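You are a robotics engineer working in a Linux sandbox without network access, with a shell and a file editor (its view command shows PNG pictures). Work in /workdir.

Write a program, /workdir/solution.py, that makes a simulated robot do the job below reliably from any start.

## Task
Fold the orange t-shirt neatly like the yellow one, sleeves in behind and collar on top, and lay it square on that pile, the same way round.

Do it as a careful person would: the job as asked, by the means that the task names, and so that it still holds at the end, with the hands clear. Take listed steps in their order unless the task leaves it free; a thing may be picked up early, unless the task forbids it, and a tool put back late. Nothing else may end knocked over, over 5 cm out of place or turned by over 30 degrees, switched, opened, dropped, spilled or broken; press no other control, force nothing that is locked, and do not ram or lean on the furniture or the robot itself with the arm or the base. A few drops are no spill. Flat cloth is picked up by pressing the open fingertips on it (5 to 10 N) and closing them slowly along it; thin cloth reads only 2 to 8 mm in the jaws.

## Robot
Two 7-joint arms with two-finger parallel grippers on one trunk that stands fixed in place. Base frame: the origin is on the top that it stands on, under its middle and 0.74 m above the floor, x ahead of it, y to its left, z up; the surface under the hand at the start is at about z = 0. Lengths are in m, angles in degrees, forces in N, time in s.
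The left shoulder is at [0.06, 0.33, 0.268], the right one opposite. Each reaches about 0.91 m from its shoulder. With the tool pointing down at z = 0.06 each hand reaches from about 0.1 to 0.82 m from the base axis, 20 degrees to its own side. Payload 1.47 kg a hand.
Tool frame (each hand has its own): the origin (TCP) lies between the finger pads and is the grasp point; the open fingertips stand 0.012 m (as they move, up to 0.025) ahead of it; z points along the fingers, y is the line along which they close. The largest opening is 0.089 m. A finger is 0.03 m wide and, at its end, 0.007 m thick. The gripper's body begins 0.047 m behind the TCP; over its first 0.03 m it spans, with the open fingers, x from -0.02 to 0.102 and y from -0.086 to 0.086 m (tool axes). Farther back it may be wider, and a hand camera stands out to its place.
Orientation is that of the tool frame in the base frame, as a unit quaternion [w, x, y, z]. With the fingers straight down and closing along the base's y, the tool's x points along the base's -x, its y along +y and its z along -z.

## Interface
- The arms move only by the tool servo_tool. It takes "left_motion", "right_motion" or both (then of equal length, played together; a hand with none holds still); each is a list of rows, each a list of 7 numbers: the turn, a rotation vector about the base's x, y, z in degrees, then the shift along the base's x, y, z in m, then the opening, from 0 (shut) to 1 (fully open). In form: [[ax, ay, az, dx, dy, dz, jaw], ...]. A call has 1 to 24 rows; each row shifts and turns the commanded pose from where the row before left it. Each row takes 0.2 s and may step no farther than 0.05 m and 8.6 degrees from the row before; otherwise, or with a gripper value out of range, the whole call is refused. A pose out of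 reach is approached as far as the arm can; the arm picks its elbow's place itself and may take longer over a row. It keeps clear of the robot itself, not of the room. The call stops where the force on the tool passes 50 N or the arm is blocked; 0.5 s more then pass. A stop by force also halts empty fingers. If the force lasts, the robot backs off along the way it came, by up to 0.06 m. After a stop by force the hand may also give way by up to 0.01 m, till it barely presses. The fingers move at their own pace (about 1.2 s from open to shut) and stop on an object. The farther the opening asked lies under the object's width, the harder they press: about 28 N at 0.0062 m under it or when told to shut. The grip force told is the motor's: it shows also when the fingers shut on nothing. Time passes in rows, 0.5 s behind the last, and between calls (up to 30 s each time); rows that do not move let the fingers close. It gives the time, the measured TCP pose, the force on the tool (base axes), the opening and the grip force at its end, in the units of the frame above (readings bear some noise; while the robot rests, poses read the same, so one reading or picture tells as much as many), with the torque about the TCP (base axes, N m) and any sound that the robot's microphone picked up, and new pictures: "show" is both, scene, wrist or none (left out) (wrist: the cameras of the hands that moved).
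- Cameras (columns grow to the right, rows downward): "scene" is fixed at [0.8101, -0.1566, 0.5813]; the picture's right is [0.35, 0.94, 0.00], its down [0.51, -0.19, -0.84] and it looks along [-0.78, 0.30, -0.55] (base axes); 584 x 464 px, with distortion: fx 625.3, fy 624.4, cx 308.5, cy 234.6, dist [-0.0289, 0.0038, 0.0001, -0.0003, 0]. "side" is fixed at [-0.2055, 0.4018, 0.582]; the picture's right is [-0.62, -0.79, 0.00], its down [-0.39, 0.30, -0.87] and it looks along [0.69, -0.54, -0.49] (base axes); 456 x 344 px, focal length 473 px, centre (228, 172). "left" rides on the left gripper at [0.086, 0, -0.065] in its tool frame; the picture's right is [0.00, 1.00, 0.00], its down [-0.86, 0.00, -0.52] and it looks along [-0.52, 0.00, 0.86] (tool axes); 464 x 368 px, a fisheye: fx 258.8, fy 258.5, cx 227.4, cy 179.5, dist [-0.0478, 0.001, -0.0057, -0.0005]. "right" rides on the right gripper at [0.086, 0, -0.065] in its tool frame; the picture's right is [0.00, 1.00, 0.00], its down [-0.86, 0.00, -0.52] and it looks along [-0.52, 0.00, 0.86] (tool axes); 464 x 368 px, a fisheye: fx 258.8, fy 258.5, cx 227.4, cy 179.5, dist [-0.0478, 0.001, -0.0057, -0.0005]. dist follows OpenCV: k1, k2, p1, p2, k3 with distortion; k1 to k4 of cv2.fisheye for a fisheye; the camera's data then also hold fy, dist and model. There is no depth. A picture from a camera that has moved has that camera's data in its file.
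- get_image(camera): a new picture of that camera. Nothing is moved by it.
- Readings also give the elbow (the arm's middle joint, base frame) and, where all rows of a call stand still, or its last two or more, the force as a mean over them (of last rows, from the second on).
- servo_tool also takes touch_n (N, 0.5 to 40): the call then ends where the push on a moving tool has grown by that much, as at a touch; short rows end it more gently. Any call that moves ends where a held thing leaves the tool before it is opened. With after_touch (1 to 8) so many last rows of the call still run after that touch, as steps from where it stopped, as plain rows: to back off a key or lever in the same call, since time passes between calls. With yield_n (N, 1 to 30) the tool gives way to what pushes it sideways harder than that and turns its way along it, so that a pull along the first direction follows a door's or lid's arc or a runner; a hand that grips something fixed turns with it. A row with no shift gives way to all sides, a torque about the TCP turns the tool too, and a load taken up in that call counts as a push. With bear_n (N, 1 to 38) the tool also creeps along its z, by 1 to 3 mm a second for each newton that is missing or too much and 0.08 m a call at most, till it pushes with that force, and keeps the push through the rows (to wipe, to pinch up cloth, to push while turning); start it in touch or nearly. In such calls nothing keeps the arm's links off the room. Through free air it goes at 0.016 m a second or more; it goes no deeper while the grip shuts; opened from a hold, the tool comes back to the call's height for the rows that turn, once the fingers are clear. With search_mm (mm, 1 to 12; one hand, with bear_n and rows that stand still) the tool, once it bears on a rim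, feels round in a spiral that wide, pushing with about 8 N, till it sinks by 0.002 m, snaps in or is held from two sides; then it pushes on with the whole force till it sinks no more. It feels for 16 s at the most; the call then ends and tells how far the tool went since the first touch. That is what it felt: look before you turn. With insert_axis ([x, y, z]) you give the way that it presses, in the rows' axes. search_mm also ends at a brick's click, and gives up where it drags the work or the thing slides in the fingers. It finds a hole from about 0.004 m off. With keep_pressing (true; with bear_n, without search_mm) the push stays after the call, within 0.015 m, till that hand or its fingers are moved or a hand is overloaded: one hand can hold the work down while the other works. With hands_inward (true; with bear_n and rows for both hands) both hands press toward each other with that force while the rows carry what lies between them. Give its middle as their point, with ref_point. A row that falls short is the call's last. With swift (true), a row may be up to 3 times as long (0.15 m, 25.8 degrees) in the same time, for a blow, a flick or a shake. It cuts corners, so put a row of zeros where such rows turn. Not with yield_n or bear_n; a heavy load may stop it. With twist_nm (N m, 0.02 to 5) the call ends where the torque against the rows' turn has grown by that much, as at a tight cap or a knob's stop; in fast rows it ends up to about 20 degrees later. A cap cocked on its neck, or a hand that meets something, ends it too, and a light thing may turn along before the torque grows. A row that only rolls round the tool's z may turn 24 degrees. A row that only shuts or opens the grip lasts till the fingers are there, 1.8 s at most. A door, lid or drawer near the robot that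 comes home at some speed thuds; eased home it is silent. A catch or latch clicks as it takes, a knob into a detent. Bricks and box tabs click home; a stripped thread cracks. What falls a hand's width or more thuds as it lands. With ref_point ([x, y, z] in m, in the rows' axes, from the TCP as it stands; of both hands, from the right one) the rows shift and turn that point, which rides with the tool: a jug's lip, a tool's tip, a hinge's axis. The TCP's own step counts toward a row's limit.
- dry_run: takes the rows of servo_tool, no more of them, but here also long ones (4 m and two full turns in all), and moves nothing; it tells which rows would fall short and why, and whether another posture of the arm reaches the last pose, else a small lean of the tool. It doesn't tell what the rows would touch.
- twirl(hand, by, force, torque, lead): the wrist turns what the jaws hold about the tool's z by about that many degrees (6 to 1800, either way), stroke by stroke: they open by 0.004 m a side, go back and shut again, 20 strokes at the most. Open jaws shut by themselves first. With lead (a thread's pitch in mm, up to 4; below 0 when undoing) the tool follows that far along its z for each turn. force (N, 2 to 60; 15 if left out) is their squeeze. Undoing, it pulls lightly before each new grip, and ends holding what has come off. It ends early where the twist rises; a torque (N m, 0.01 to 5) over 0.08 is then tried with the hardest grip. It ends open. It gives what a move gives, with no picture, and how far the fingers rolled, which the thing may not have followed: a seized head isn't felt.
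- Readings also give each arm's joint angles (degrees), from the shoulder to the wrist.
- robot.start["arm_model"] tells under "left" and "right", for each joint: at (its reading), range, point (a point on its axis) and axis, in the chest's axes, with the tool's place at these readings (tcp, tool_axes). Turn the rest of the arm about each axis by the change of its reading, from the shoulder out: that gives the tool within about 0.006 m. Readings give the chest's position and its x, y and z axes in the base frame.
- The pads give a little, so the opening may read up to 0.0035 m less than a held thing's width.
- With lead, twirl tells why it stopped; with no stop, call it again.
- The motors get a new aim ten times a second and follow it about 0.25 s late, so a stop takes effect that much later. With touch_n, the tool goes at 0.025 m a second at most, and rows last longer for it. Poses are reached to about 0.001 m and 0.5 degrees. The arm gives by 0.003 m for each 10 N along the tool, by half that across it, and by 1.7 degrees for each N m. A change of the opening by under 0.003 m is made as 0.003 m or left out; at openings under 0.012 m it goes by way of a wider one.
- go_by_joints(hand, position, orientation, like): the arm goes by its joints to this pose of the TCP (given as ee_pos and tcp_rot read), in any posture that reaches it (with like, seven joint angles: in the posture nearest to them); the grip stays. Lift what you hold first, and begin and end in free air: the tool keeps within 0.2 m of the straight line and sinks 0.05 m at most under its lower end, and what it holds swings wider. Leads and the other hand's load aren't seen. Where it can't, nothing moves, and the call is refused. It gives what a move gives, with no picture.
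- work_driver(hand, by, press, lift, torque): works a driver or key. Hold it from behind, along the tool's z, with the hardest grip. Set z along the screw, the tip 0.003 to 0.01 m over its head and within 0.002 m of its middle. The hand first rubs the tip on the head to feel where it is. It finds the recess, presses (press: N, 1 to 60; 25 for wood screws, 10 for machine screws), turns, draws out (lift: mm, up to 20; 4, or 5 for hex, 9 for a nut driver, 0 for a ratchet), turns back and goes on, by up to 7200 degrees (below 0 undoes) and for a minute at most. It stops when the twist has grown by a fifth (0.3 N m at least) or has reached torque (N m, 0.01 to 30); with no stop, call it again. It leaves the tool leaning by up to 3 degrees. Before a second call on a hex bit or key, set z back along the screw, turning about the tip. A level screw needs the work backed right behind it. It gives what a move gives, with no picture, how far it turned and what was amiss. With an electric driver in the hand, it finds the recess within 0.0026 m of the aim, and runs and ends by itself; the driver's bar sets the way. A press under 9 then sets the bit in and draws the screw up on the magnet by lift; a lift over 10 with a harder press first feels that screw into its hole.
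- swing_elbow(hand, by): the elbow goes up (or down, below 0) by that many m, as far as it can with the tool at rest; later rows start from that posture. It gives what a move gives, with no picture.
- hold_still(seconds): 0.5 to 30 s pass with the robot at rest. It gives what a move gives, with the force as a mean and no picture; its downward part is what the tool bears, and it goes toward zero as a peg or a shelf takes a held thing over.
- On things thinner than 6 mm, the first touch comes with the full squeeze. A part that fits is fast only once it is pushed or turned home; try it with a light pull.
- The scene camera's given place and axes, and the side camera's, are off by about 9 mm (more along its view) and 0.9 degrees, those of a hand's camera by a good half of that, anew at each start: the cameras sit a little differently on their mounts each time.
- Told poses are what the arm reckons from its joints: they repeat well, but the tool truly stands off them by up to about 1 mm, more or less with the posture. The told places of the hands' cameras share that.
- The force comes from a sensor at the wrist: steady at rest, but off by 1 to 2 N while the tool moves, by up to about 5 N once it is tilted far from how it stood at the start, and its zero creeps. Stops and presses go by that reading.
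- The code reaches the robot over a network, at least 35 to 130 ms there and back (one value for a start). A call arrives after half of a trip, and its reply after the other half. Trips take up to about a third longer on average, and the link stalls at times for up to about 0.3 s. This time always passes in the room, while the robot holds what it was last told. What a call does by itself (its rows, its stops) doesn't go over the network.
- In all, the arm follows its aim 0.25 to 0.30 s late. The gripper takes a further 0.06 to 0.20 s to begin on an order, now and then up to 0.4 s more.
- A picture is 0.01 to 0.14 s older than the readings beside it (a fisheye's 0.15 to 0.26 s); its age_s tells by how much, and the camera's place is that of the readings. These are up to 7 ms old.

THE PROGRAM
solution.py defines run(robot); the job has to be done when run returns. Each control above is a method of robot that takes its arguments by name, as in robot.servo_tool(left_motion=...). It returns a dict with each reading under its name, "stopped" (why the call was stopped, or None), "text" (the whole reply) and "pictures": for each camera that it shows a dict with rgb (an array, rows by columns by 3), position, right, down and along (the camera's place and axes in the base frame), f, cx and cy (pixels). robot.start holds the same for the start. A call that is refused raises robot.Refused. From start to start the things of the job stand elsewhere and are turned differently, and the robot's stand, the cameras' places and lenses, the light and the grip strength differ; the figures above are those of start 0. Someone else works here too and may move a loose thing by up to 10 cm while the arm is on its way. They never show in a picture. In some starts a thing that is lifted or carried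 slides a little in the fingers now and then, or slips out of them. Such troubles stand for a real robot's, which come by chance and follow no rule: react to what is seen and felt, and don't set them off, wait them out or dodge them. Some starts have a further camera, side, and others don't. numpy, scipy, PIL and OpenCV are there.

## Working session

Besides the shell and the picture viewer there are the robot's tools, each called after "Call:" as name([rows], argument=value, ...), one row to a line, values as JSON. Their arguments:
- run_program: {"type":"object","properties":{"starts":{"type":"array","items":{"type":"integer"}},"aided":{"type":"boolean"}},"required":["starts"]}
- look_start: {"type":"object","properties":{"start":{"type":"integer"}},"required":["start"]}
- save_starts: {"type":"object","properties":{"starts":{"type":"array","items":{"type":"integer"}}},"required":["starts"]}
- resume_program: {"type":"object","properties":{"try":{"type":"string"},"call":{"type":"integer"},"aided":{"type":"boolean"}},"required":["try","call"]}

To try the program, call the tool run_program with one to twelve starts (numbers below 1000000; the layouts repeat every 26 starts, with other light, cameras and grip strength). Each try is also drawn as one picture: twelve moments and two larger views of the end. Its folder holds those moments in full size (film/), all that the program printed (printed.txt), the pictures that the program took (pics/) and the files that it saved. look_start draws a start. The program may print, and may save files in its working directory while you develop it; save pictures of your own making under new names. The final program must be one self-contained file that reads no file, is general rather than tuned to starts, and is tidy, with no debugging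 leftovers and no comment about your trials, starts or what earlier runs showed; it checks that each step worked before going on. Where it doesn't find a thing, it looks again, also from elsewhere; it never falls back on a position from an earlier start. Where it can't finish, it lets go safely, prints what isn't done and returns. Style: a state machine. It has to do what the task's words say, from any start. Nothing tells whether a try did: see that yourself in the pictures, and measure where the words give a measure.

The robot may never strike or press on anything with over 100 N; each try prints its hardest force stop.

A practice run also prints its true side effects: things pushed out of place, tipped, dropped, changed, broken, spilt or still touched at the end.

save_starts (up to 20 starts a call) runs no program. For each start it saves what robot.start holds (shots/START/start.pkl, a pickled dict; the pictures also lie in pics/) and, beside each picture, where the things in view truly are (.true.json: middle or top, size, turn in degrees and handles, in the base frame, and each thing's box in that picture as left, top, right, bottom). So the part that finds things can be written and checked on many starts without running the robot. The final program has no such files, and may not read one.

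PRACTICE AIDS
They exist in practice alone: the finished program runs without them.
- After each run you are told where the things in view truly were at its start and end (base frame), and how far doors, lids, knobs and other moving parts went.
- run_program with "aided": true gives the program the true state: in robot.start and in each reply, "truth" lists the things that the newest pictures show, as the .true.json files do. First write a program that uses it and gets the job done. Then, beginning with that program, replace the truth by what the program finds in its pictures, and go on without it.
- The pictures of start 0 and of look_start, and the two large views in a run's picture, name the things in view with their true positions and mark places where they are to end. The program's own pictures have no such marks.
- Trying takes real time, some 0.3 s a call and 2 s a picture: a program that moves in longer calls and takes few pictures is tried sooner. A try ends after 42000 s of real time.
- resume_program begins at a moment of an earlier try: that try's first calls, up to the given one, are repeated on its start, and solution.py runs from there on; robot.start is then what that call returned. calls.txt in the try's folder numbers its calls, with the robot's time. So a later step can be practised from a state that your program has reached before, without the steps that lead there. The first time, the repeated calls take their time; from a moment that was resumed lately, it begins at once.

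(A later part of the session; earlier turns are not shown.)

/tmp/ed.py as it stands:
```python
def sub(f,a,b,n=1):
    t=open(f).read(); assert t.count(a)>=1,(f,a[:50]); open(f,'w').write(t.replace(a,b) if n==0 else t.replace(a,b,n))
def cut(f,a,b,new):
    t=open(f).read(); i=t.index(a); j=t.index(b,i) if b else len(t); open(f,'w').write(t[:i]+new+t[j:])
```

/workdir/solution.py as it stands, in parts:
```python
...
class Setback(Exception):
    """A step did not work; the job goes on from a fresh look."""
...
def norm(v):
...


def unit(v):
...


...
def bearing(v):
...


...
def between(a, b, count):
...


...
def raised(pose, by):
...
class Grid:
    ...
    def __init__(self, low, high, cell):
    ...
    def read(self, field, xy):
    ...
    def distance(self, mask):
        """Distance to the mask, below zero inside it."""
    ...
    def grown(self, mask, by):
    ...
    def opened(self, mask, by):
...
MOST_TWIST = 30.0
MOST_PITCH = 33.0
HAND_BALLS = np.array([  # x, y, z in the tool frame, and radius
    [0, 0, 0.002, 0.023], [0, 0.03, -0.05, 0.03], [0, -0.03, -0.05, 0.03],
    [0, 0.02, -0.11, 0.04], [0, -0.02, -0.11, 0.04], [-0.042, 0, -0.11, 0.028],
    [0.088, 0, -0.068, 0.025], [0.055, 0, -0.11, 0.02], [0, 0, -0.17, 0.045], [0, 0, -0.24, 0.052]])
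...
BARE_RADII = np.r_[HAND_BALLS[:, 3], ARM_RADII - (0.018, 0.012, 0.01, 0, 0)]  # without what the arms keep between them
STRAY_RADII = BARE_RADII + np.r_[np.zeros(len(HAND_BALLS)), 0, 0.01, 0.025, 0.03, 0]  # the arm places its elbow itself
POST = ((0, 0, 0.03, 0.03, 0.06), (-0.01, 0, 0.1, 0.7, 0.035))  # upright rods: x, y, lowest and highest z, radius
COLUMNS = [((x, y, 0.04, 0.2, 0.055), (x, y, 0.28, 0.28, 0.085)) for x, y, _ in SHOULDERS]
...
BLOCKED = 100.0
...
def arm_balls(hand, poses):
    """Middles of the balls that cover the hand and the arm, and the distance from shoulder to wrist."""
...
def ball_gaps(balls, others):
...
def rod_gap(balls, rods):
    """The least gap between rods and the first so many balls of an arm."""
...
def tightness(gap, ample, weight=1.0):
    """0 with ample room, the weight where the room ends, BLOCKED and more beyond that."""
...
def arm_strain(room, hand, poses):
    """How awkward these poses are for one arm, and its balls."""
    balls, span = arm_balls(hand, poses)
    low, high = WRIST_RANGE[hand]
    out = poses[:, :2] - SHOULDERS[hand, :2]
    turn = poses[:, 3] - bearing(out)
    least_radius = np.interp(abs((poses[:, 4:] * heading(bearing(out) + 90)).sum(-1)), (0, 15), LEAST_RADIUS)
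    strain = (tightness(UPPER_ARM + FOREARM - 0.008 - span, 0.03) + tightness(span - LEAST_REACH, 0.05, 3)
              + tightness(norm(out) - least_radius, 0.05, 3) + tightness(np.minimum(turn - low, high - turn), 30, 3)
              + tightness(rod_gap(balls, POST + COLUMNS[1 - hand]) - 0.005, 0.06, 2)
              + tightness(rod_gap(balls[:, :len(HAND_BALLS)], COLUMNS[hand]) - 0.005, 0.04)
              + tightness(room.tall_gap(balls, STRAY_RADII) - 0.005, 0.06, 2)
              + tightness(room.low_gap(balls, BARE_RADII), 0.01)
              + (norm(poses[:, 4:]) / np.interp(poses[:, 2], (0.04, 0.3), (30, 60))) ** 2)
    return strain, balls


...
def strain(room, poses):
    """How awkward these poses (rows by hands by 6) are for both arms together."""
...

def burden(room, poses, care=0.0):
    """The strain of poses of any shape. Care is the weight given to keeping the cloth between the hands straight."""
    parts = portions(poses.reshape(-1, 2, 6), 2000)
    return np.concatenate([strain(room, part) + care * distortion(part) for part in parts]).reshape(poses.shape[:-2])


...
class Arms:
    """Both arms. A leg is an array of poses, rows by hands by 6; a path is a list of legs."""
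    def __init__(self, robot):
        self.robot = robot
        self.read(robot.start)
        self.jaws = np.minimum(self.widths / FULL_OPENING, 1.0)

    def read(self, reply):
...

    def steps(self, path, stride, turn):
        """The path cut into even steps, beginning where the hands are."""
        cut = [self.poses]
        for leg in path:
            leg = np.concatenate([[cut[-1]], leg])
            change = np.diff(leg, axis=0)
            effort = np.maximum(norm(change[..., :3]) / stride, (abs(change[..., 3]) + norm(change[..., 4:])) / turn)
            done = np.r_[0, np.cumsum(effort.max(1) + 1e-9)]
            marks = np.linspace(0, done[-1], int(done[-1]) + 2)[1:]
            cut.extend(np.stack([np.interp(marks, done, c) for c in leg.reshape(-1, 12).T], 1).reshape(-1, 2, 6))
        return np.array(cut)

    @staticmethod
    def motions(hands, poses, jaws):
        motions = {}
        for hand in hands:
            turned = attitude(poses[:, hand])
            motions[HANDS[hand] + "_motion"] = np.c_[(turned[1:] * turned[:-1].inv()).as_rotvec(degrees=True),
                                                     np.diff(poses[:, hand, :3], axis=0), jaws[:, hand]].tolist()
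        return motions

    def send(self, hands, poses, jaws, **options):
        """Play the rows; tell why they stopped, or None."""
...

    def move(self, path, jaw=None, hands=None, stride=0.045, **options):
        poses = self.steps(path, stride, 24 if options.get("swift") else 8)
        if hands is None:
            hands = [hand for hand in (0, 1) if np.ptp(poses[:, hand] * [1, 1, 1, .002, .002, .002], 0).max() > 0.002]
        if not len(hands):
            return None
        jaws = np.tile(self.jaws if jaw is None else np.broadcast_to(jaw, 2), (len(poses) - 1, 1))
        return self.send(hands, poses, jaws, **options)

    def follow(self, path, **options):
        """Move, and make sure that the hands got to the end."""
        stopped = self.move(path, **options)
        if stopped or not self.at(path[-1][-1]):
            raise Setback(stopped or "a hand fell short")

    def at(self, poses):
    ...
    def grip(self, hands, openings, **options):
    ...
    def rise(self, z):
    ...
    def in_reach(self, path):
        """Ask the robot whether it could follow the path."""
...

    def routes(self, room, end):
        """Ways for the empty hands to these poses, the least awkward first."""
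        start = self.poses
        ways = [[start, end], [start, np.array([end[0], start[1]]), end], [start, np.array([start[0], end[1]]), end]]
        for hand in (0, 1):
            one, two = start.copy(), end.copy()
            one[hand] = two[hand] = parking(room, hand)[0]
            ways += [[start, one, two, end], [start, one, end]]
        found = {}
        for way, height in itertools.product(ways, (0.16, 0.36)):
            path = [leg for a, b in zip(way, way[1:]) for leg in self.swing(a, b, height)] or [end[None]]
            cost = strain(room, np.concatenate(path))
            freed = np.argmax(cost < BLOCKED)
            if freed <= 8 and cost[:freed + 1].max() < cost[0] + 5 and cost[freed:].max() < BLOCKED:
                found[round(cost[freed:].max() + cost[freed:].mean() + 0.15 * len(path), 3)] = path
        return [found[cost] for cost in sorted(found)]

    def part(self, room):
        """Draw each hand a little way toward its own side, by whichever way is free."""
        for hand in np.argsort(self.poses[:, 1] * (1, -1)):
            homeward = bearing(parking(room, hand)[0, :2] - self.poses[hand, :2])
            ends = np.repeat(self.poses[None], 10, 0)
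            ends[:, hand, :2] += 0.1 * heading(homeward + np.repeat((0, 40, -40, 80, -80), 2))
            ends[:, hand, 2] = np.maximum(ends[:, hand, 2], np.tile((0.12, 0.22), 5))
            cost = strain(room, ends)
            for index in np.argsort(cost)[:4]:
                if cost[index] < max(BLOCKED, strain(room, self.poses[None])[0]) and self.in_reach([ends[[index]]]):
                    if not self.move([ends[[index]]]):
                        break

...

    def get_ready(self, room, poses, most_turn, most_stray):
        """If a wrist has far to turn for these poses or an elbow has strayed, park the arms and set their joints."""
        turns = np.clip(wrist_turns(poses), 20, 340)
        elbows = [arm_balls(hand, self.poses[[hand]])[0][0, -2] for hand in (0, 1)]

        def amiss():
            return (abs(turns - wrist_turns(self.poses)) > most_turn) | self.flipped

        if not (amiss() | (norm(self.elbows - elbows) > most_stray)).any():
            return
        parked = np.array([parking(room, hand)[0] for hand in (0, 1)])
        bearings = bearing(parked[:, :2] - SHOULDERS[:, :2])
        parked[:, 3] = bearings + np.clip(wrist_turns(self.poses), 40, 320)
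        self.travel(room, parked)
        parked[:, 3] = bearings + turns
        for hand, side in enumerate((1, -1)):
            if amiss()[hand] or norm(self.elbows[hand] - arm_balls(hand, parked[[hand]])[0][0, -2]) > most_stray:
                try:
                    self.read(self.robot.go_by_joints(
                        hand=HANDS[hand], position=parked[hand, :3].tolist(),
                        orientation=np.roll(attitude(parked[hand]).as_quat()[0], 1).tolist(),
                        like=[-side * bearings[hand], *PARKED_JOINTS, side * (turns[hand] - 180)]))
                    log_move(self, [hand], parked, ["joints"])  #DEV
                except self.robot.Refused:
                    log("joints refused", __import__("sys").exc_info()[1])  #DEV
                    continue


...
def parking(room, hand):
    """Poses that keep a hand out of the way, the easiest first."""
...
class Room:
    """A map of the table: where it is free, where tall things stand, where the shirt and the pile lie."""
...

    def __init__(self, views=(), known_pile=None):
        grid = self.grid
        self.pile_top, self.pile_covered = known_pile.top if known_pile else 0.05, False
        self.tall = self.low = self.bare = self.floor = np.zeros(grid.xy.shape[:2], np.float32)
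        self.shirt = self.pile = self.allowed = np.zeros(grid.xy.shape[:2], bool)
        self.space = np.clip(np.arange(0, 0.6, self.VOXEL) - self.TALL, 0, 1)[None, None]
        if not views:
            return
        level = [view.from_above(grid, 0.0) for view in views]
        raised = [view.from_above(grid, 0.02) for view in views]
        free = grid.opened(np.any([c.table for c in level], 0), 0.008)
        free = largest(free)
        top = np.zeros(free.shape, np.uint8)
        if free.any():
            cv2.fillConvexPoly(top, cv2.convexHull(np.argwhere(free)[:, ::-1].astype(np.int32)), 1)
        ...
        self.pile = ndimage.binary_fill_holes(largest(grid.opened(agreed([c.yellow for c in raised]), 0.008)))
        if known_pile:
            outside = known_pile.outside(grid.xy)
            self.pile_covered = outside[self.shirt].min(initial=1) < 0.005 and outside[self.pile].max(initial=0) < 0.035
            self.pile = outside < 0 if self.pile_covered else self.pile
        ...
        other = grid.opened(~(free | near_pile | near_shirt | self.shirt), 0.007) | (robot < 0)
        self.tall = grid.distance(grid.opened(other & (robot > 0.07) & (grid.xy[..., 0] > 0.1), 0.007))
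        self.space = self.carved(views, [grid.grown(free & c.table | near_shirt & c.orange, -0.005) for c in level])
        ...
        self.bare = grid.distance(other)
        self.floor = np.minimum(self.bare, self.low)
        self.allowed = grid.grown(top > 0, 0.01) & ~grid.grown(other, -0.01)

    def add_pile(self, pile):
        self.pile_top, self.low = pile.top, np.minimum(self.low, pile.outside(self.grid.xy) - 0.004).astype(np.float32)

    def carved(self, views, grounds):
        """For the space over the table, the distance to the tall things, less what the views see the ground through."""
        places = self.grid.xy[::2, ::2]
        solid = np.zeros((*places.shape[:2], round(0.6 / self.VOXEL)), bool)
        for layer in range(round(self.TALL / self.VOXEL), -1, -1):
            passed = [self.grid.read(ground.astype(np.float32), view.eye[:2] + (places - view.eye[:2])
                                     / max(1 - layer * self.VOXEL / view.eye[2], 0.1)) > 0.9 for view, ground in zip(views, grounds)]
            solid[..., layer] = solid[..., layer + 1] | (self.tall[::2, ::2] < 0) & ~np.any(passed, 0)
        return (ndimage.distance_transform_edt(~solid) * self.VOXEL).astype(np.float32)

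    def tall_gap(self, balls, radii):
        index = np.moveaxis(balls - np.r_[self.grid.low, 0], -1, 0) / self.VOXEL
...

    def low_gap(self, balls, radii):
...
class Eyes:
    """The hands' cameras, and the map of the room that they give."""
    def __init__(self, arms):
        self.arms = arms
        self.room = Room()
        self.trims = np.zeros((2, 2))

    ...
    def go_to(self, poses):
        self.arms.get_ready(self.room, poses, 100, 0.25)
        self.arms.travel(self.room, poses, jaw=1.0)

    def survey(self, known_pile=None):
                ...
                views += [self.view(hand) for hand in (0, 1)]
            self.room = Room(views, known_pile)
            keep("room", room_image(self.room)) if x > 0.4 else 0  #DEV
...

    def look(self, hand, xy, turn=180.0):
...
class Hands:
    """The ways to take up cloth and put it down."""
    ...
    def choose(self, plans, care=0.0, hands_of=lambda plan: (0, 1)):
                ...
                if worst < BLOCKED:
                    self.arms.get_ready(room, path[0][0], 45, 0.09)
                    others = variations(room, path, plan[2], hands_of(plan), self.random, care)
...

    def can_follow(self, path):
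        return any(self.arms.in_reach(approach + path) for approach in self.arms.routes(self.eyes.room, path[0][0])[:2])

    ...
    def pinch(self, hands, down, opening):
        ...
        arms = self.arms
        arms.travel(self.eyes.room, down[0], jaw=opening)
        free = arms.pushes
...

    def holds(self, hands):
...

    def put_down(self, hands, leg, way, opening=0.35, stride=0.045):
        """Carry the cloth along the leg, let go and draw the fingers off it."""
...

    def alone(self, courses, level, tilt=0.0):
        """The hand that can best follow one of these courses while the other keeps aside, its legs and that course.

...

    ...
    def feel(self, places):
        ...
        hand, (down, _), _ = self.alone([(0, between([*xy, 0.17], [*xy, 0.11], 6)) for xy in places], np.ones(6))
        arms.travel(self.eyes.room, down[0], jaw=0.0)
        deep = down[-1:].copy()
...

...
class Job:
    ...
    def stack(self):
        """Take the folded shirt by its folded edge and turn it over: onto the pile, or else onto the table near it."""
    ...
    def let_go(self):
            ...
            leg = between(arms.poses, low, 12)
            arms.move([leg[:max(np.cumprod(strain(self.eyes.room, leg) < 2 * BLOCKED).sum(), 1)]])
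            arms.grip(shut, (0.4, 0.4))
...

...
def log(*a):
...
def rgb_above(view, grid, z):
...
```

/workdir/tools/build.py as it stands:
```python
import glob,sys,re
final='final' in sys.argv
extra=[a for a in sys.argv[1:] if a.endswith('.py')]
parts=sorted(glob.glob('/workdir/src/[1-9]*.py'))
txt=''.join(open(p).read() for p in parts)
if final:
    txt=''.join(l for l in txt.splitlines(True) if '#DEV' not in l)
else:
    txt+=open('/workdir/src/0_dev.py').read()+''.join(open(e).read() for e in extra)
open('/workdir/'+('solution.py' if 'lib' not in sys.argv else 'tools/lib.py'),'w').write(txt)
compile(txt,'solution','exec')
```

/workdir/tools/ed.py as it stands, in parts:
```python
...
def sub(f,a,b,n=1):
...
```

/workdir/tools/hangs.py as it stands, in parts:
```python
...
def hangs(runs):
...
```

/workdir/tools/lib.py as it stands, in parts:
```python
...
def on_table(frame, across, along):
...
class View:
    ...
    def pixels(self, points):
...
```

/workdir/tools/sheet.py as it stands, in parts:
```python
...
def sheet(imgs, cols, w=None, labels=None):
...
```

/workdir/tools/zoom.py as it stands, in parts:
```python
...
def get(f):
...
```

```bash
cd /workdir && cat > /tmp/res.py <<'E'
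import sys,glob; sys.path.insert(0,'/workdir/tools')
from zoom import *
ims=[];L=[]
for a in sys.argv[1:]:
    run,s,n=a.split(':'); f=sorted(glob.glob(f'/workdir/runs/{run}_start{s}/s*_result.pkl'),key=lambda f:int(f.split('/s')[-1].split('_')[0]))[int(n)]
    d,v,g,m=get(f); fr=d['pile']['frame']; c=on_table(fr,0,d['pile']['length']/2); w=385; h=.15
    t=np.linspace(h,-h,w); xy=on_table([*c,fr[2]],*np.meshgrid(t,t))
    cc,r=v.pixels(np.dstack([xy,np.full((w,w),d['z'])])); im=cv2.remap(np.ascontiguousarray(d['picture']['rgb'][...,::-1]),cc.astype(np.float32),r.astype(np.float32),cv2.INTER_CUBIC)
    ims.append(np.clip((im/np.percentile(im[...,2],90))**1.5*220,0,255).astype(np.uint8)); L.append(a)
cv2.imwrite('/workdir/view/a.png',sheet(ims,4,385,L))
E
python /tmp/res.py 029:210:0 029:210:2 029:211:1 026:183:0 024:130:0 029:212:1 029:219:0 029:228:0
```

```text
(no output)
```

View /workdir/view/a.png

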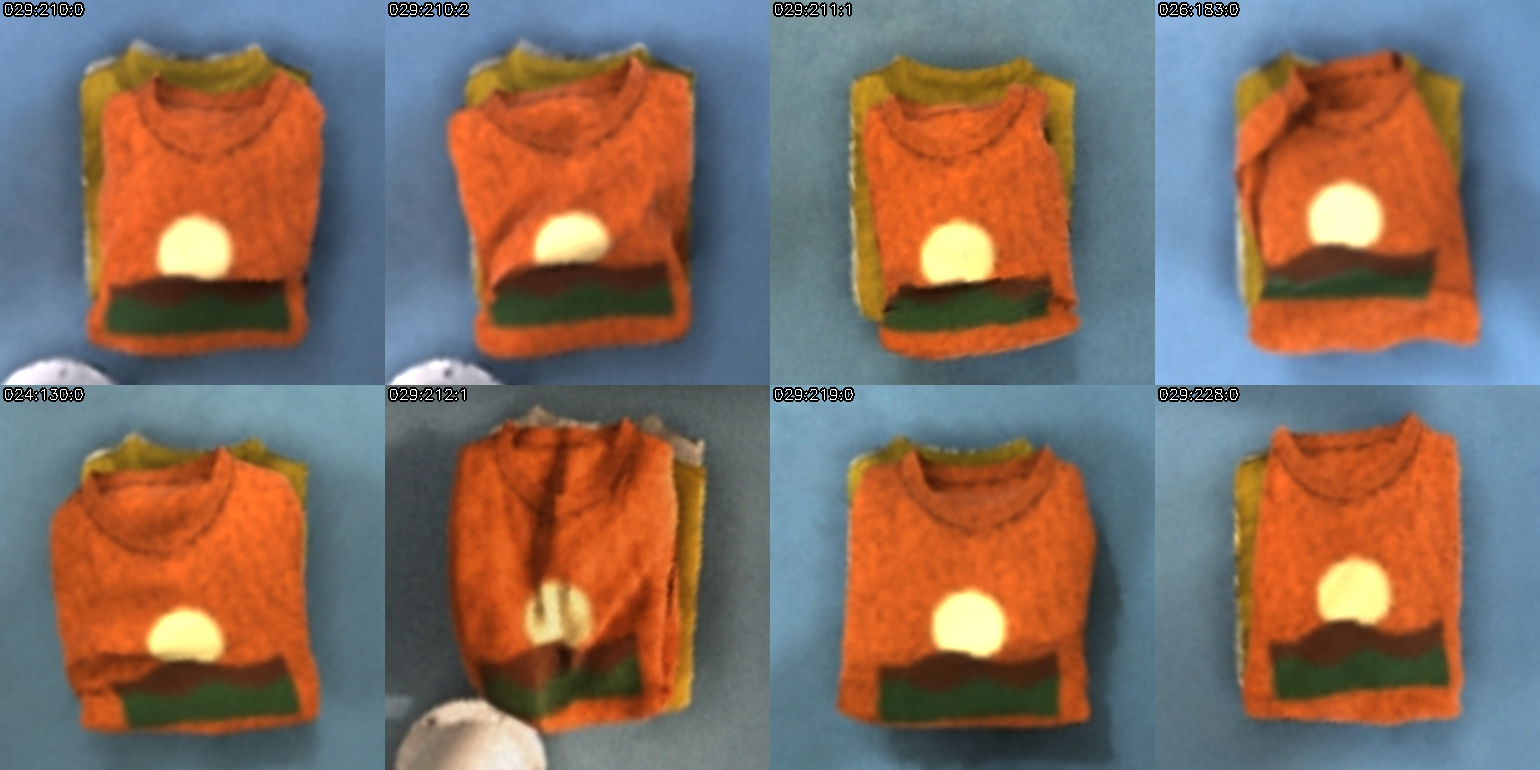

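```bash
cd /workdir && python tools/hangs.py 029 hem,edge,tips,shoulders 211 | cut -c1-25,95-190 | tail -22; cat tools/looks.py | head -20; python tools/looks.py 029 look 130 211; grep -n "hang packet" -A9 runs/029_start210/log.txt | head -12 | cut -c1-150; grep -n "" runs/029_start210/calls.txt | awk 'NR<3'
```

```text
29_211  5 tips b0.28 tilt t0.135 -> 0.20 1.00 0.976 c0.39 s 0 d err    6  185  173 
29_211  6 edge b0.20 tilt t0.150 -> 0.50 0.99 0.977 c0.89 s56 U err  193   56  -63 
29_211  7 edge b0.50 tilt t0.106 -> 0.62 0.94 0.974 c0.93 s34 d err   74  353 -147 
29_211  8 edge b0.62 tilt t0.113 -> 0.83 0.99 1.008 c0.97 s23 d err   21  -18    2 
29_211  9 hem b0.83 tilt t0.150 -> 0.88 0.99 1.022 c0.97 s20 d err    7  -17   -1 
29_211 10 tips b0.25 tilt t0.119 -> 0.25 1.00 0.969 c0.52 s 0 U err   32  363  178 
29_211 11 edge b0.25 tilt t0.150 -> 0.79 0.98 0.969 c0.97 s44 d err  190  134  -81 
29_211 12 hem b0.79 tilt t0.148 -> 0.88 0.99 1.006 c0.97 s 1 d err   -8   -7   -0 
29_211 13 hem b0.88 tilt t0.148 -> 0.88 1.01 1.019 c0.97 s 4 d err    1  -14   -1 
29_211 14 shou b0.88 tilt t0.155 -> 0.65 0.97 0.920 c0.94 s48 U err    9  345  179 
29_211 15 hem b0.65 tilt t0.141 -> 0.45 1.04 1.009 c0.74 s 0 d err  -57   91   42 
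29_211 16 edge b0.45 tilt t0.113 -> 0.46 0.95 0.976 c0.83 s 2 U err  -13  -18   -0 
29_211 17 edge b0.46 tilt t0.148 -> 0.49 0.99 0.981 c0.87 s14 d err  211  123  -82 
29_211 18 edge b0.49 tilt t0.137 -> 0.38 1.00 0.995 c0.80 s 0 U err  -63  -18    4 
29_211 19 edge b0.38 tilt0.144 -> 0.38 0.94 0.984 c0.75 s 0 d err  -24  -21   -4 
29_211 20 edge b0.38 tilt t0.113 -> 0.38 1.00 1.001 c0.80 s 2 U err  -19  -28   -5 
29_211 21 edge b0.38 tilt t0.143 -> 0.36 0.94 0.998 c0.78 s 2 d err   -6  -21   -6 
29_211 22 edge b0.36 tilt t0.102 -> 0.47 0.94 0.976 c0.82 s 0 U err  -34  -21    4 
29_211 23 edge b0.47 tilt t0.153 -> 0.39 0.99 0.986 c0.83 s 0 U err  178  133  -88 
29_211 24 edge b0.39 tilt t0.145 -> 0.64 0.97 0.960 c0.95 s 0 d err   63  362 -156 
29_211 25 hem b0.64 tilt .131 -> 0.84 0.99 0.991 c0.97 s18 d err    4  -13    1 
29_211 26 hem b0.84 tilt t0.143 -> 0.85 1.00 0.989 c0.97 s 4 d err   28  -24    2 
"""looks.py RUN [pattern] [size] [starts...]: one row per start"""
import sys,glob,cv2,numpy as np,re
sys.path.insert(0,'/workdir/tools')
from sheet import sheet
run=sys.argv[1]; pat=sys.argv[2] if len(sys.argv)>2 else 'look'; w=int(sys.argv[3]) if len(sys.argv)>3 else 120
ds=sorted(glob.glob(f'/workdir/runs/{run}_start*'),key=lambda d:int(d.split('start')[1]))
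if len(sys.argv)>4: ds=[d for d in ds if d.split('start')[1] in sys.argv[4:]]
rows=[[f for f in sorted(glob.glob(d+'/k*.png'),key=lambda f:int(re.search(r'/k(\d+)_',f)[1])) if re.search(pat,f.split('/')[-1])] for d in ds]
n=min(max(len(r) for r in rows),1560//w); ims=[];L=[]
flat=max(len(r) for r in rows)*2<=1560//w
for d,r in zip(ds,rows):
    r=r[:n]
    for i in range(len(r) if flat else n):
        ims.append(cv2.resize(cv2.imread(r[i]),(300,300)) if i<len(r) else np.zeros((300,300,3),np.uint8)); L.append(d.split('start')[1]+':'+r[i].split('/')[-1][1:].split('_')[0] if i<len(r) else '')
cv2.imwrite('/workdir/view/a.png',sheet(ims,(1560//w)//n*n if flat else n,w,L))
154:hang packet pick [0.267 0.064 0.396 0.033] start [ 0.433 -0.413  0.296 95.431  0.066] end [ 0.197 -0.435  0.072 95.431  0.066] (0, 0)
155-  mv t=325  swift | l [268, 64, 88, 166, 20, -5] f[0, 0, 0] w48.8 e[-9, 29, 52] j[3, -33, 69, 165, 42, 21, 19] | r [396, 33, 88, 166, -21, 5] f[-1
156-  mv t=328  touch_n | l [267, 63, 39, 165, 18, -5] f[0, 1, 1] w48.8 e[0, 26, 55] j[-17, -16, 85, 167, 20, 4, 34] | r [396, 33, 39, 166, -22, 5] f[
157-  mv t=332  bear_n | l [270, 62, 35, 166, 18, -5] f[-1, 1, 8] w7.7 e[1, 25, 55] j[-22, -16, 90, 166, 19, 2, 35] | r [395, 34, 35, 165, -22, 6] f[-
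158-  mv t=338  | l [417, -325, 298, 100, 1, -31] f[0, 0, -1] w7.2 e[24, 18, 45] j[29, 45, 49, 64, -23, 54, -11] | r [434, -458, 295, 100, 0, 25] f[-1
159-  mv t=339  | l [426, -344, 297, 96, 2, -35] f[0, -1, -1] w7.2 e[25, 17, 44] j[30, 48, 50, 62, -25, 50, -15] | r [436, -479, 295, 96, 2, 25] f[0, 
160-  mv t=345  | l [205, -370, 79, 96, -24, -25] f[5, -1, 8] w7.2 e[26, 13, 37] j[36, 63, 52, 79, -20, 38, -8] | r [203, -503, 79, 96, 4, 14] f[4, 3,
161-  mv t=348  | l [205, -372, 83, 96, -23, -26] f[0, 0, 1] w30.7 e[26, 13, 37] j[36, 63, 53, 79, -20, 38, -8] | r [203, -503, 81, 96, 4, 14] f[-1, 0
162-  mv t=350  | l [172, -371, 141, 96, -24, -24] f[1, 0, 0] w31.2 e[24, 14, 41] j[37, 56, 55, 81, -18, 42, -3] SHORT 13 | r [172, -504, 144, 96, 3, 
163-STATE check 350.5
--
319:hang packet pick [0.26  0.122 0.393 0.052] start [ 0.433 -0.413  0.296 95.431  0.075] end [ 0.197 -0.435  0.072 95.431  0.075] (0, 0)
1:1 1.1 s servo_tool
2:2 1.2 s dry_run
```

View /workdir/view/a.png

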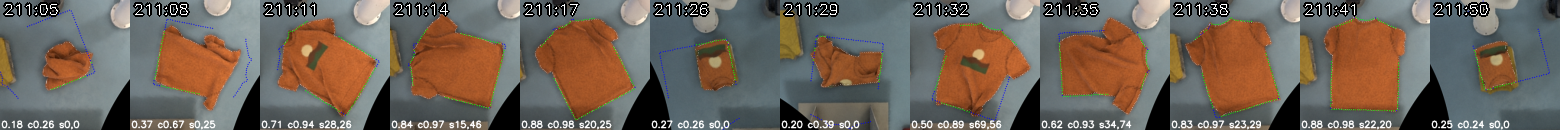

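```bash
cd /workdir && awk '$2>322 && $2<352' runs/029_start210/calls.txt | tail -12; sed -n 160,162p runs/029_start210/log.txt; python - <<'E'
import sys,glob,re,cv2; sys.path.insert(0,'/workdir/tools')
from sheet import sheet
F=sorted(glob.glob('runs/029_start211/k*_look.png'),key=lambda f:int(re.search(r'/k(\d+)_',f)[1]))[15:27]
cv2.imwrite('view/a.png',sheet([cv2.imread(f) for f in F],6,220,range(14,26)))
E
```

```text
186 325.1 s servo_tool
187 328.1 s servo_tool
188 331.6 s servo_tool
189 338.0 s servo_tool
190 339.0 s servo_tool
191 340.6 s hold_still
192 344.7 s servo_tool
193 347.9 s servo_tool
194 350.5 s servo_tool
195 350.6 s dry_run
  mv t=345  | l [205, -370, 79, 96, -24, -25] f[5, -1, 8] w7.2 e[26, 13, 37] j[36, 63, 52, 79, -20, 38, -8] | r [203, -503, 79, 96, 4, 14] f[4, 3, 10] w7.7 e[1, -27, 55] j[-54, -26, -6, 168, 11, 48, 17]
  mv t=348  | l [205, -372, 83, 96, -23, -26] f[0, 0, 1] w30.7 e[26, 13, 37] j[36, 63, 53, 79, -20, 38, -8] | r [203, -503, 81, 96, 4, 14] f[-1, 0, 0] w31.2 e[1, -26, 55] j[-54, -27, -6, 168, 11, 49, 17]
  mv t=350  | l [172, -371, 141, 96, -24, -24] f[1, 0, 0] w31.2 e[24, 14, 41] j[37, 56, 55, 81, -18, 42, -3] SHORT 13 | r [172, -504, 144, 96, 3, 14] f[0, 0, 0] w31.2 e[-4, -21, 52] j[-54, -41, -13, 164, 1, 67, 21]
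```

View /workdir/view/a.png

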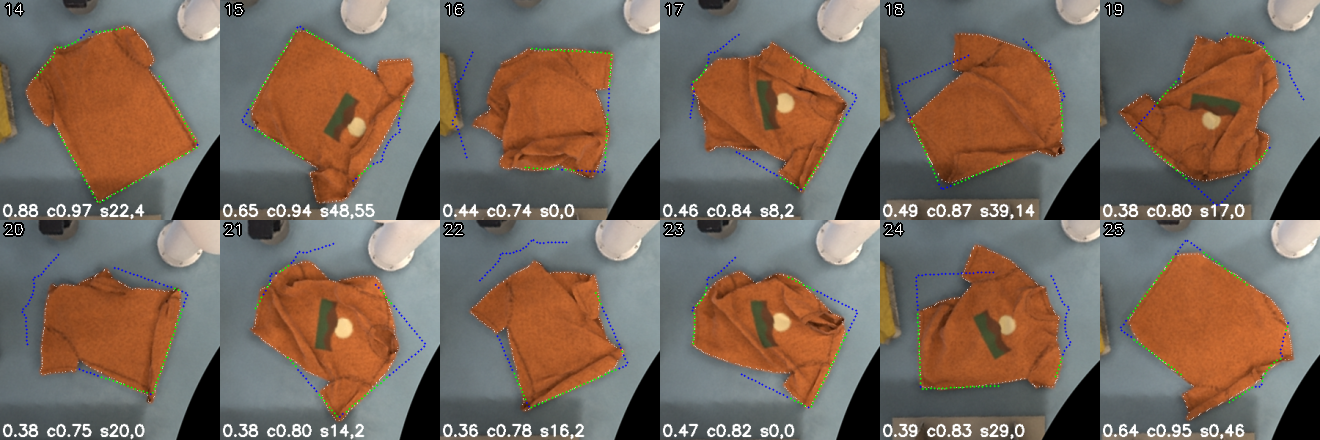

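```bash
cd /workdir && cat tools/ed.py && python - <<'E'
import sys; sys.path.insert(0,'/workdir/tools')
from ed import *
M,A,S,H,P,Y,D,J=('src/%s.py'%n for n in '2_model 3_arms 4_sight 5_shirt 6_plan 7_eyes 8_hands 9_job'.split())
# model
sub(M,"MOST_PITCH = 33.0\n","MOST_PITCH = 33.0\nMOST_TILT = 82.0  # beyond this the arm swings its elbow down\n")
sub(M,"""              + tightness(room.tall_gap(balls, STRAY_RADII) - 0.005, 0.06, 2)
              + tightness(room.low_gap(balls, BARE_RADII), 0.01)
              + (norm(poses[:, 4:]) / np.interp(poses[:, 2], (0.04, 0.3), (30, 60))) ** 2)""",
"""              + tightness(room.tall_gap(balls, STRAY_RADII), 0.05, 2) + tightness(room.low_gap(balls, BARE_RADII), 0.01)
              + tightness(MOST_TILT - tilt, 20) + (tilt / np.interp(poses[:, 2], (0.04, 0.3), (30, 60))) ** 2)""")
sub(M,"    turn = poses[:, 3] - bearing(out)\n    least_radius","    turn, tilt = poses[:, 3] - bearing(out), norm(poses[:, 4:])\n    least_radius")
sub(M,'''def burden(room, poses, care=0.0):''','''def leeway(room, poses):
    """The least gaps in these poses: from the arms to what stands about, and from each hand to the other arm."""
    arms, count = [arm_balls(hand, poses[:, hand])[0] for hand in (0, 1)], len(HAND_BALLS)
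    about = [np.minimum(room.tall_gap(balls, BARE_RADII), rod_gap(balls[:, :count], POST + COLUMNS[0] + COLUMNS[1]))
             for balls in arms]
    gaps = ball_gaps(*arms)
    return np.minimum(*about), np.minimum(gaps[:, :count].min((1, 2)), gaps[..., :count].min((1, 2)))


def burden(room, poses, care=0.0):''')
# arms
sub(A,"        self.robot = robot\n","        self.robot, self.room = robot, Room()\n        self.random = np.random.default_rng(3)\n")
cut(A,"    def steps(self","    @staticmethod\n    def motions",'''    def steps(self, path, stride, turn, pace=lambda leg: 1.0):
        """The path cut into even steps, beginning where the hands are, and shortened by the pace along each leg."""
        cut = [self.poses]
        for leg in path:
            leg = np.concatenate([[cut[-1]], leg])
            change = np.diff(leg, axis=0)
            effort = np.maximum(norm(change[..., :3]) / stride, (abs(change[..., 3]) + norm(change[..., 4:])) / turn)
            done = np.r_[0, np.cumsum(effort.max(1) / pace(leg) + 1e-9)]
            marks = np.linspace(0, done[-1], int(done[-1]) + 2)[1:]
            cut.extend(np.stack([np.interp(marks, done, c) for c in leg.reshape(-1, 12).T], 1).reshape(-1, 2, 6))
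        return np.array(cut)

''')
cut(A,"    def move(self","    def follow(self",'''    def move(self, path, jaw=None, hands=None, stride=0.045, swift=False, **options):
        """Move along the path, slowly where there is little room. The jaws open wider only once the hands are apart."""
        def pace(leg):
            about, apart = leeway(self.room, leg)
            gaps = np.minimum(about, apart + 0.01) if swift else about
            return np.minimum(np.interp(np.minimum(gaps[1:], gaps[:-1]), (0.02, 0.11), (0.022, 0.1)) / stride, 1)

        poses = self.steps(path, stride, 24 if swift else 8, pace)
        if hands is None:
            hands = [hand for hand in (0, 1) if np.ptp(poses[:, hand] * [1, 1, 1, .002, .002, .002], 0).max() > 0.002]
        if not len(hands):
            return None
        jaws = np.tile(self.jaws if jaw is None else np.broadcast_to(jaw, 2), (len(poses) - 1, 1))
        cramped = np.cumprod(np.minimum(*leeway(self.room, poses[:-2])) < 0.05).sum() if len(poses) > 2 else 0
        jaws[:cramped] = np.minimum(jaws[0], np.maximum(self.jaws, 0.55))
        return self.send(hands, poses, jaws, **options, **({"swift": True} if swift else {}))

''')
sub(A,'''    def routes(self, room, end):
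        """Ways for the empty hands to these poses, the least awkward first."""
        start = self.poses
''','''    def routes(self, end):
        """Ways for the empty hands to these poses, the least awkward first."""
        room, start = self.room, self.poses
''')
cut(A,"    def part(self","    def get_ready(self",'''    def part(self):
        """Draw each hand some way up and toward its own side, by whichever way is free."""
        for hand in np.argsort(self.poses[:, 1] * (1, -1)):
            ends = np.repeat(self.poses[None], 300, 0)
            ends[:, hand] += self.random.normal((0, 0, 0.06, 0, 0, 0), (0.07, 0.07, 0.07, 25, 14, 14), (len(ends), 6))
            ends[:, hand, 2] = np.maximum(ends[:, hand, 2], max(min(self.poses[hand, 2], 0.25), 0.12))
            burdens = burden(self.room, between(self.poses[None], ends, 7))
            costs = burdens[-1] + burdens.mean(0) + 100 * norm(ends[:, hand, :3] - parking(self.room, hand)[0, :3])
            costs[burdens.max(0) >= np.maximum(burdens[0] + 2, BLOCKED)] = np.inf
            for index in np.argsort(costs)[:6]:
                if np.isfinite(costs[index]) and self.in_reach([ends[[index]]]) and not self.move([ends[[index]]], stride=0.025):
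                    break

    def travel(self, end, jaw=None):
        """Bring the empty hands to these poses."""
        if strain(self.room, end[None])[0] >= BLOCKED:
            raise Setback("no room for the hands there")
        for _ in range(5):
            path = next(filter(self.in_reach, self.routes(end)[:4]), None)
            if path is not None:
                self.move([part for leg in path for part in (leg, leg[-1:])], jaw, (0, 1), stride=0.1, swift=True)
                if self.at(end):
                    return
            log("part")  #DEV
            self.part()
        raise Setback("no free way for the hands")

''')
sub(A,"def get_ready(self, room, poses,","def get_ready(self, poses,")
sub(A,"parked = np.array([parking(room, hand)[0] for hand in (0, 1)])","parked = np.array([parking(self.room, hand)[0] for hand in (0, 1)])")
sub(A,"self.travel(room, parked)","self.travel(parked)")
# room
cut(S,"    def __init__(self, views=(), known_pile=None):","        if not views:",'''    def __init__(self, views=(), known_pile=None, before=None):
        grid, heights = self.grid, np.arange(0, 0.6, self.VOXEL)
        self.pile_top, self.pile_covered = known_pile.top if known_pile else 0.05, False
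        self.tall = self.low = self.bare = self.floor = np.zeros(grid.xy.shape[:2], np.float32)
        self.shirt = self.pile = self.allowed = np.zeros(grid.xy.shape[:2], bool)
        self.solid, self.space = False, np.clip(heights - self.TALL, 0, 1)[None, None]
''')
cut(S,"        self.tall = grid.distance(grid.opened(other &","    def add_pile",'''        self.allowed = grid.grown(top > 0, 0.01) & ~grid.grown(other, -0.01)
        things = grid.opened(other & (robot > 0.07) & (grid.xy[..., 0] > 0.1), 0.007)
        self.solid = self.carved(things, views, [free & c.table | near_shirt & c.orange for c in level])
        if before:  # what the shirt has come to hide still stands there
            hidden = grid.opened(before.tall < 0, 0.02) & ~free
            self.solid |= before.solid & self.carved(hidden, views, [free & c.table for c in level])
            things |= hidden
        margin = np.interp(heights, (0.04, 0.12), (0.005, 0.018))
        self.space = (ndimage.distance_transform_edt(~self.solid) * self.VOXEL - margin).astype(np.float32)
        self.tall, self.bare = grid.distance(things), grid.distance(other | things)
        self.low = grid.distance(self.pile | grid.opened(near_pile, 0.007))
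        self.floor = np.minimum(self.bare, self.low)

''')
cut(S,"    def carved(self","    def tall_gap",'''    def carved(self, footprint, views, grounds):
        """The space over a footprint that may be filled, as no view sees the ground through it."""
        places, grounds = self.grid.xy[::2, ::2], [self.grid.grown(ground, -0.005).astype(np.float32) for ground in grounds]
        solid = np.zeros((*places.shape[:2], round(0.6 / self.VOXEL)), bool)
        for layer in range(round(self.TALL / self.VOXEL), -1, -1):
            passed = [self.grid.read(ground, view.eye[:2] + (places - view.eye[:2]) / max(1 - layer * self.VOXEL / view.eye[2], 0.1))
                      for view, ground in zip(views, grounds)]
            solid[..., layer] = solid[..., layer + 1] | footprint[::2, ::2] & (np.max(passed, 0) < 0.9)
        return solid

''')
# eyes
sub(Y,"        self.arms = arms\n        self.room = Room()\n","        self.arms, self.room = arms, arms.room\n")
sub(Y,"self.arms.get_ready(self.room, poses, 100, 0.25)\n        self.arms.travel(self.room, poses, jaw=1.0)","self.arms.get_ready(poses, 100, 0.25)\n        self.arms.travel(poses, jaw=1.0)")
sub(Y,"self.room = Room(views, known_pile)","self.room = self.arms.room = Room(views, known_pile, self.room)")
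# hands
sub(D,"self.arms.get_ready(room, path[0][0], 45, 0.09)","self.arms.get_ready(path[0][0], 45, 0.09)")
sub(D,"self.arms.routes(self.eyes.room, path[0][0])","self.arms.routes(path[0][0])")
sub(D,"arms.travel(self.eyes.room, down[0], jaw=opening)","arms.travel(down[0], jaw=opening)")
sub(D,"arms.travel(self.eyes.room, down[0], jaw=0.0)","arms.travel(down[0], jaw=0.0)")
cut(D,"    def put_down(self","    def alone(self",'''    def put_down(self, hands, leg, way, stride=0.045):
        """Carry the cloth along the leg and let go."""
        self.arms.follow([leg], hands=hands, stride=stride)
        held = self.holds(hands)
        self.release(hands, way)
        if not held:
            raise Setback("the cloth slipped from the fingers")

    def release(self, hands, way):
        """Open the jaws and draw them off this way. A finger that opened while pressing would ruck the cloth."""
        arms = self.arms
        dips = np.maximum((arms.poses[:, 4:] * unit(way)).sum(-1), 0)
        lifted = raised(arms.poses, np.outer(arms.pushes > 3, 1) * (0.005 + 0.012 * np.sin(np.radians(dips))[:, None]))
        arms.move([lifted[None]], hands=hands) if (arms.pushes[list(hands)] > 3).any() else None
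        arms.grip(hands, (0.35, 0.35))
        away = np.repeat(arms.poses[None], 2, 0)
        for hand in hands:
            away[:, hand, :3] += np.c_[np.outer((0.018, 0.03), unit(way)), (0.012, 0.07)]
        arms.move([away[:1], away[1:]], hands=hands, stride=0.025)

''')
sub(J,"arms.move([leg[:max(np.cumprod(strain(self.eyes.room, leg) < 2 * BLOCKED).sum(), 1)]])","arms.move([leg[:max(np.cumprod(strain(self.eyes.room, leg) < 2 * BLOCKED).sum(), 1)]], touch_n=8)")
E
cat > old/x30.py <<'E'


def run(robot):
    arms = Arms(robot); eyes = Eyes(arms); hands = Hands(arms, eyes)
    arms.room.space = arms.room.space * 0 + 1
    way = np.array([0.197 - 0.433, -0.435 + 0.413])
    print(arms.poses.round(3), arms.pushes)
    hands.release((0, 1), way)
    arms.rise(0.3)
    v = eyes.look(1, np.array([0.29, -0.43]))
    c = np.array([0.29, -0.43]); t = np.linspace(.17, -.17, 400)
    class G: xy = on_table([*c, 5.43], *np.meshgrid(t, t))
    cv2.imwrite("res.png", rgb_above(v, G, .05))
E
python tools/build.py old/x30.py && python -c "import ast;ast.parse(open('solution.py').read())"
```

```text
def _p(f): return f if '/' in f else f'/workdir/src/{f}.py'
def sub(f,a,b,n=1):
    f=_p(f); t=open(f).read(); assert t.count(a)>=1,(f,a[:50]); open(f,'w').write(t.replace(a,b) if n==0 else t.replace(a,b,n))
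def cut(f,a,b,new):
    f=_p(f); t=open(f).read(); i=t.index(a); j=t.index(b,i) if b else len(t); open(f,'w').write(t[:i]+new+t[j:])
```

```bash
cd /workdir && python - <<'E'
import sys; sys.path.insert(0,'/workdir/tools')
from ed import *
sub('old/x30.py',"    print(arms.poses.round(3), arms.pushes)\n","    arms.jaws[:] = 0\n    print(arms.poses.round(3), arms.pushes)\n")
E
python tools/build.py old/x30.py
```

```text
(no output)
```

Call:
resume_program(try="029_start210", call=192)

```text
start 210: the program ran to its end; ended at 360 s after 8 calls; force stops 0; side effects: none; picture: runs/030_start210/film.png
truly, at the start (base frame, m): orange t-shirt middle [0.265, -0.059, 0.026], its own corners (two of the hem, then the upper outer ends) [[0.281, -0.071, 0.001], [0.264, -0.006, 0.001], [0.253, 0.035, 0.005], [0.308, -0.148, 0.001]], the middle of its top edge [0.297, 0.051, 0.001], 24% lying open; folded yellow t-shirt middle [0.285, -0.428, 0.031], turned -85.0 degrees; folded white t-shirt middle [0.297, -0.42, 0.01], turned -88.0 degrees; wringer leaflet middle [0.701, -0.09, 0.133], turned 90.0 degrees
truly, at the end (base frame, m): orange t-shirt middle [0.256, -0.439, 0.059], its own corners (two of the hem, then the upper outer ends) [[0.343, -0.41, 0.048], [0.34, -0.458, 0.051], [0.301, -0.471, 0.063], [0.259, -0.455, 0.061]], the middle of its top edge [0.357, -0.436, 0.043], 23% lying open
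[[ 2.0500e-01 -3.7000e-01  7.9000e-02  9.6284e+01 -2.3657e+01 -2.5359e+01]
 [ 2.0300e-01 -5.0300e-01  7.9000e-02  9.5965e+01  4.2340e+00  1.3969e+01]] [ 8.  10.5]
```

```bash
cd /workdir; cut -c1-260 runs/030_start210/log.txt | head -5; python - <<'E'
import cv2,sys; sys.path.insert(0,'tools')
import subprocess; subprocess.run('python /tmp/res.py 029:210:0',shell=True)
a=cv2.imread('view/a.png')[:385,:385]; b=cv2.imread('runs/030_start210/res.png')[24:376,24:376]
import numpy as np
b=np.clip((b/np.percentile(b[...,2],90))**1.5*220,0,255).astype(np.uint8)
cv2.imwrite('view/a.png',np.hstack([a,cv2.resize(b,(385,385))]))
E
```

```text
  mv t=346  | l [202, -369, 84, 96, -24, -25] f[2, -2, 1] w7.2 e[26, 13, 37] j[36, 63, 53, 80, -20, 39, -7] | r [202, -502, 81, 96, 4, 14] f[1, 2, 5] w7.2 e[0, -26, 55] j[-54, -27, -6, 168, 10, 49, 18]
  mv t=348  | l [202, -368, 83, 96, -24, -24] f[0, 0, 1] w30.7 e[26, 13, 37] j[36, 63, 53, 79, -20, 40, -7] | r [202, -502, 80, 96, 4, 14] f[0, 0, 0] w31.2 e[0, -26, 55] j[-54, -27, -6, 168, 10, 49, 18]
  mv t=350  | l [175, -371, 136, 96, -24, -24] f[1, 0, 0] w31.2 e[24, 14, 40] j[37, 57, 55, 81, -18, 42, -4] SHORT 18 | r [171, -503, 149, 96, 3, 14] f[0, 0, 0] w31.2 e[-2, -20, 52] j[-59, -41, -8, 163, 4, 69, 18]
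  mv t=351  | l [175, -371, 136, 96, -24, -24] f[0, 0, 0] w31.2 e[24, 14, 40] j[37, 57, 55, 81, -18, 42, -4] SHORT 164 | r [171, -504, 167, 96, 3, 14] f[0, 0, 0] w31.2 e[-3, -20, 52] j[-59, -42, -7, 161, 4, 72, 19] SHORT 133
  mv t=356  swift | l [445, -130, 206, 128, -17, -18] f[0, -1, 0] w88.8 e[26, 28, 48] j[1, 38, 55, 89, -6, 65, -2] | r [306, -502, 400, 145, 0, 0] f[-1, 0, 0] w88.8 e[-2, -26, 54] j[-39, -32, 3, 118, 1, 94, -2]
```

View /workdir/view/a.png

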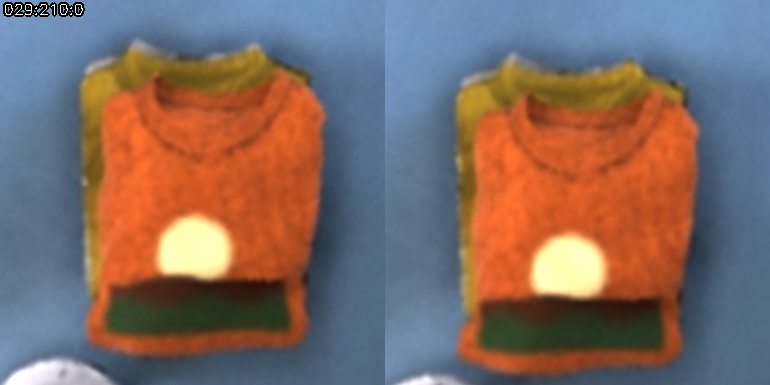

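```bash
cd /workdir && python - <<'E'
import sys; sys.path.insert(0,'/workdir/tools')
from ed import *
D='src/8_hands.py'
cut(D,"    def put_down(self","    def alone(self",'''    def put_down(self, hands, leg, way, stride=0.045):
        """Carry the cloth along the leg, let go and draw the fingers off it."""
        self.arms.follow([leg], hands=hands, stride=stride)
        held = self.holds(hands)
        self.arms.grip(hands, (0.35, 0.35))
        away = np.repeat(self.arms.poses[None], 2, 0)
        for hand in hands:
            away[:, hand, :3] += np.c_[np.outer((0.018, 0.03), unit(way)), (0.015, 0.07)]
        self.arms.move([away[:1], away[1:]], hands=hands, stride=0.025)
        if not held:
            raise Setback("the cloth slipped from the fingers")

''')
from hangs import *
from collections import defaultdict
T=defaultdict(list); prev=None; run=0
for h in hangs(['025','026','029']):
    if prev is None or prev['run']!=h['run']: chain=''
    if not h['setback'] and h['before']['score']<.6:
        k=re.search(r'[th s]?e*$',chain)[0][-4:]
        T[(k,h['grip'])].append(h['after']['score'])
    chain+=h['grip'][0] if not h['setback'] else ' '
    prev=h
for k,v in sorted(T.items(),key=lambda x:(x[0][1],x[0][0])):
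    v=np.array(v)
    if len(v)>1: print(k,len(v),'mean %.2f  >.6: %.2f'%(v.mean(),(v>.6).mean()))
E
```

```text
(' ', 'edge') 6 mean 0.50  >.6: 0.17
(' e', 'edge') 3 mean 0.57  >.6: 0.67
('eeee', 'edge') 5 mean 0.45  >.6: 0.20
('h', 'edge') 2 mean 0.61  >.6: 0.50
('he', 'edge') 2 mean 0.67  >.6: 0.50
('s', 'edge') 2 mean 0.76  >.6: 1.00
('t', 'edge') 52 mean 0.63  >.6: 0.54
('te', 'edge') 16 mean 0.59  >.6: 0.56
('tee', 'edge') 6 mean 0.58  >.6: 0.50
('teee', 'edge') 2 mean 0.48  >.6: 0.00
('t', 'hem') 15 mean 0.85  >.6: 0.93
('', 'tips') 34 mean 0.51  >.6: 0.03
(' ', 'tips') 15 mean 0.34  >.6: 0.07
('h', 'tips') 25 mean 0.25  >.6: 0.00
('te', 'tips') 2 mean 0.24  >.6: 0.00
```

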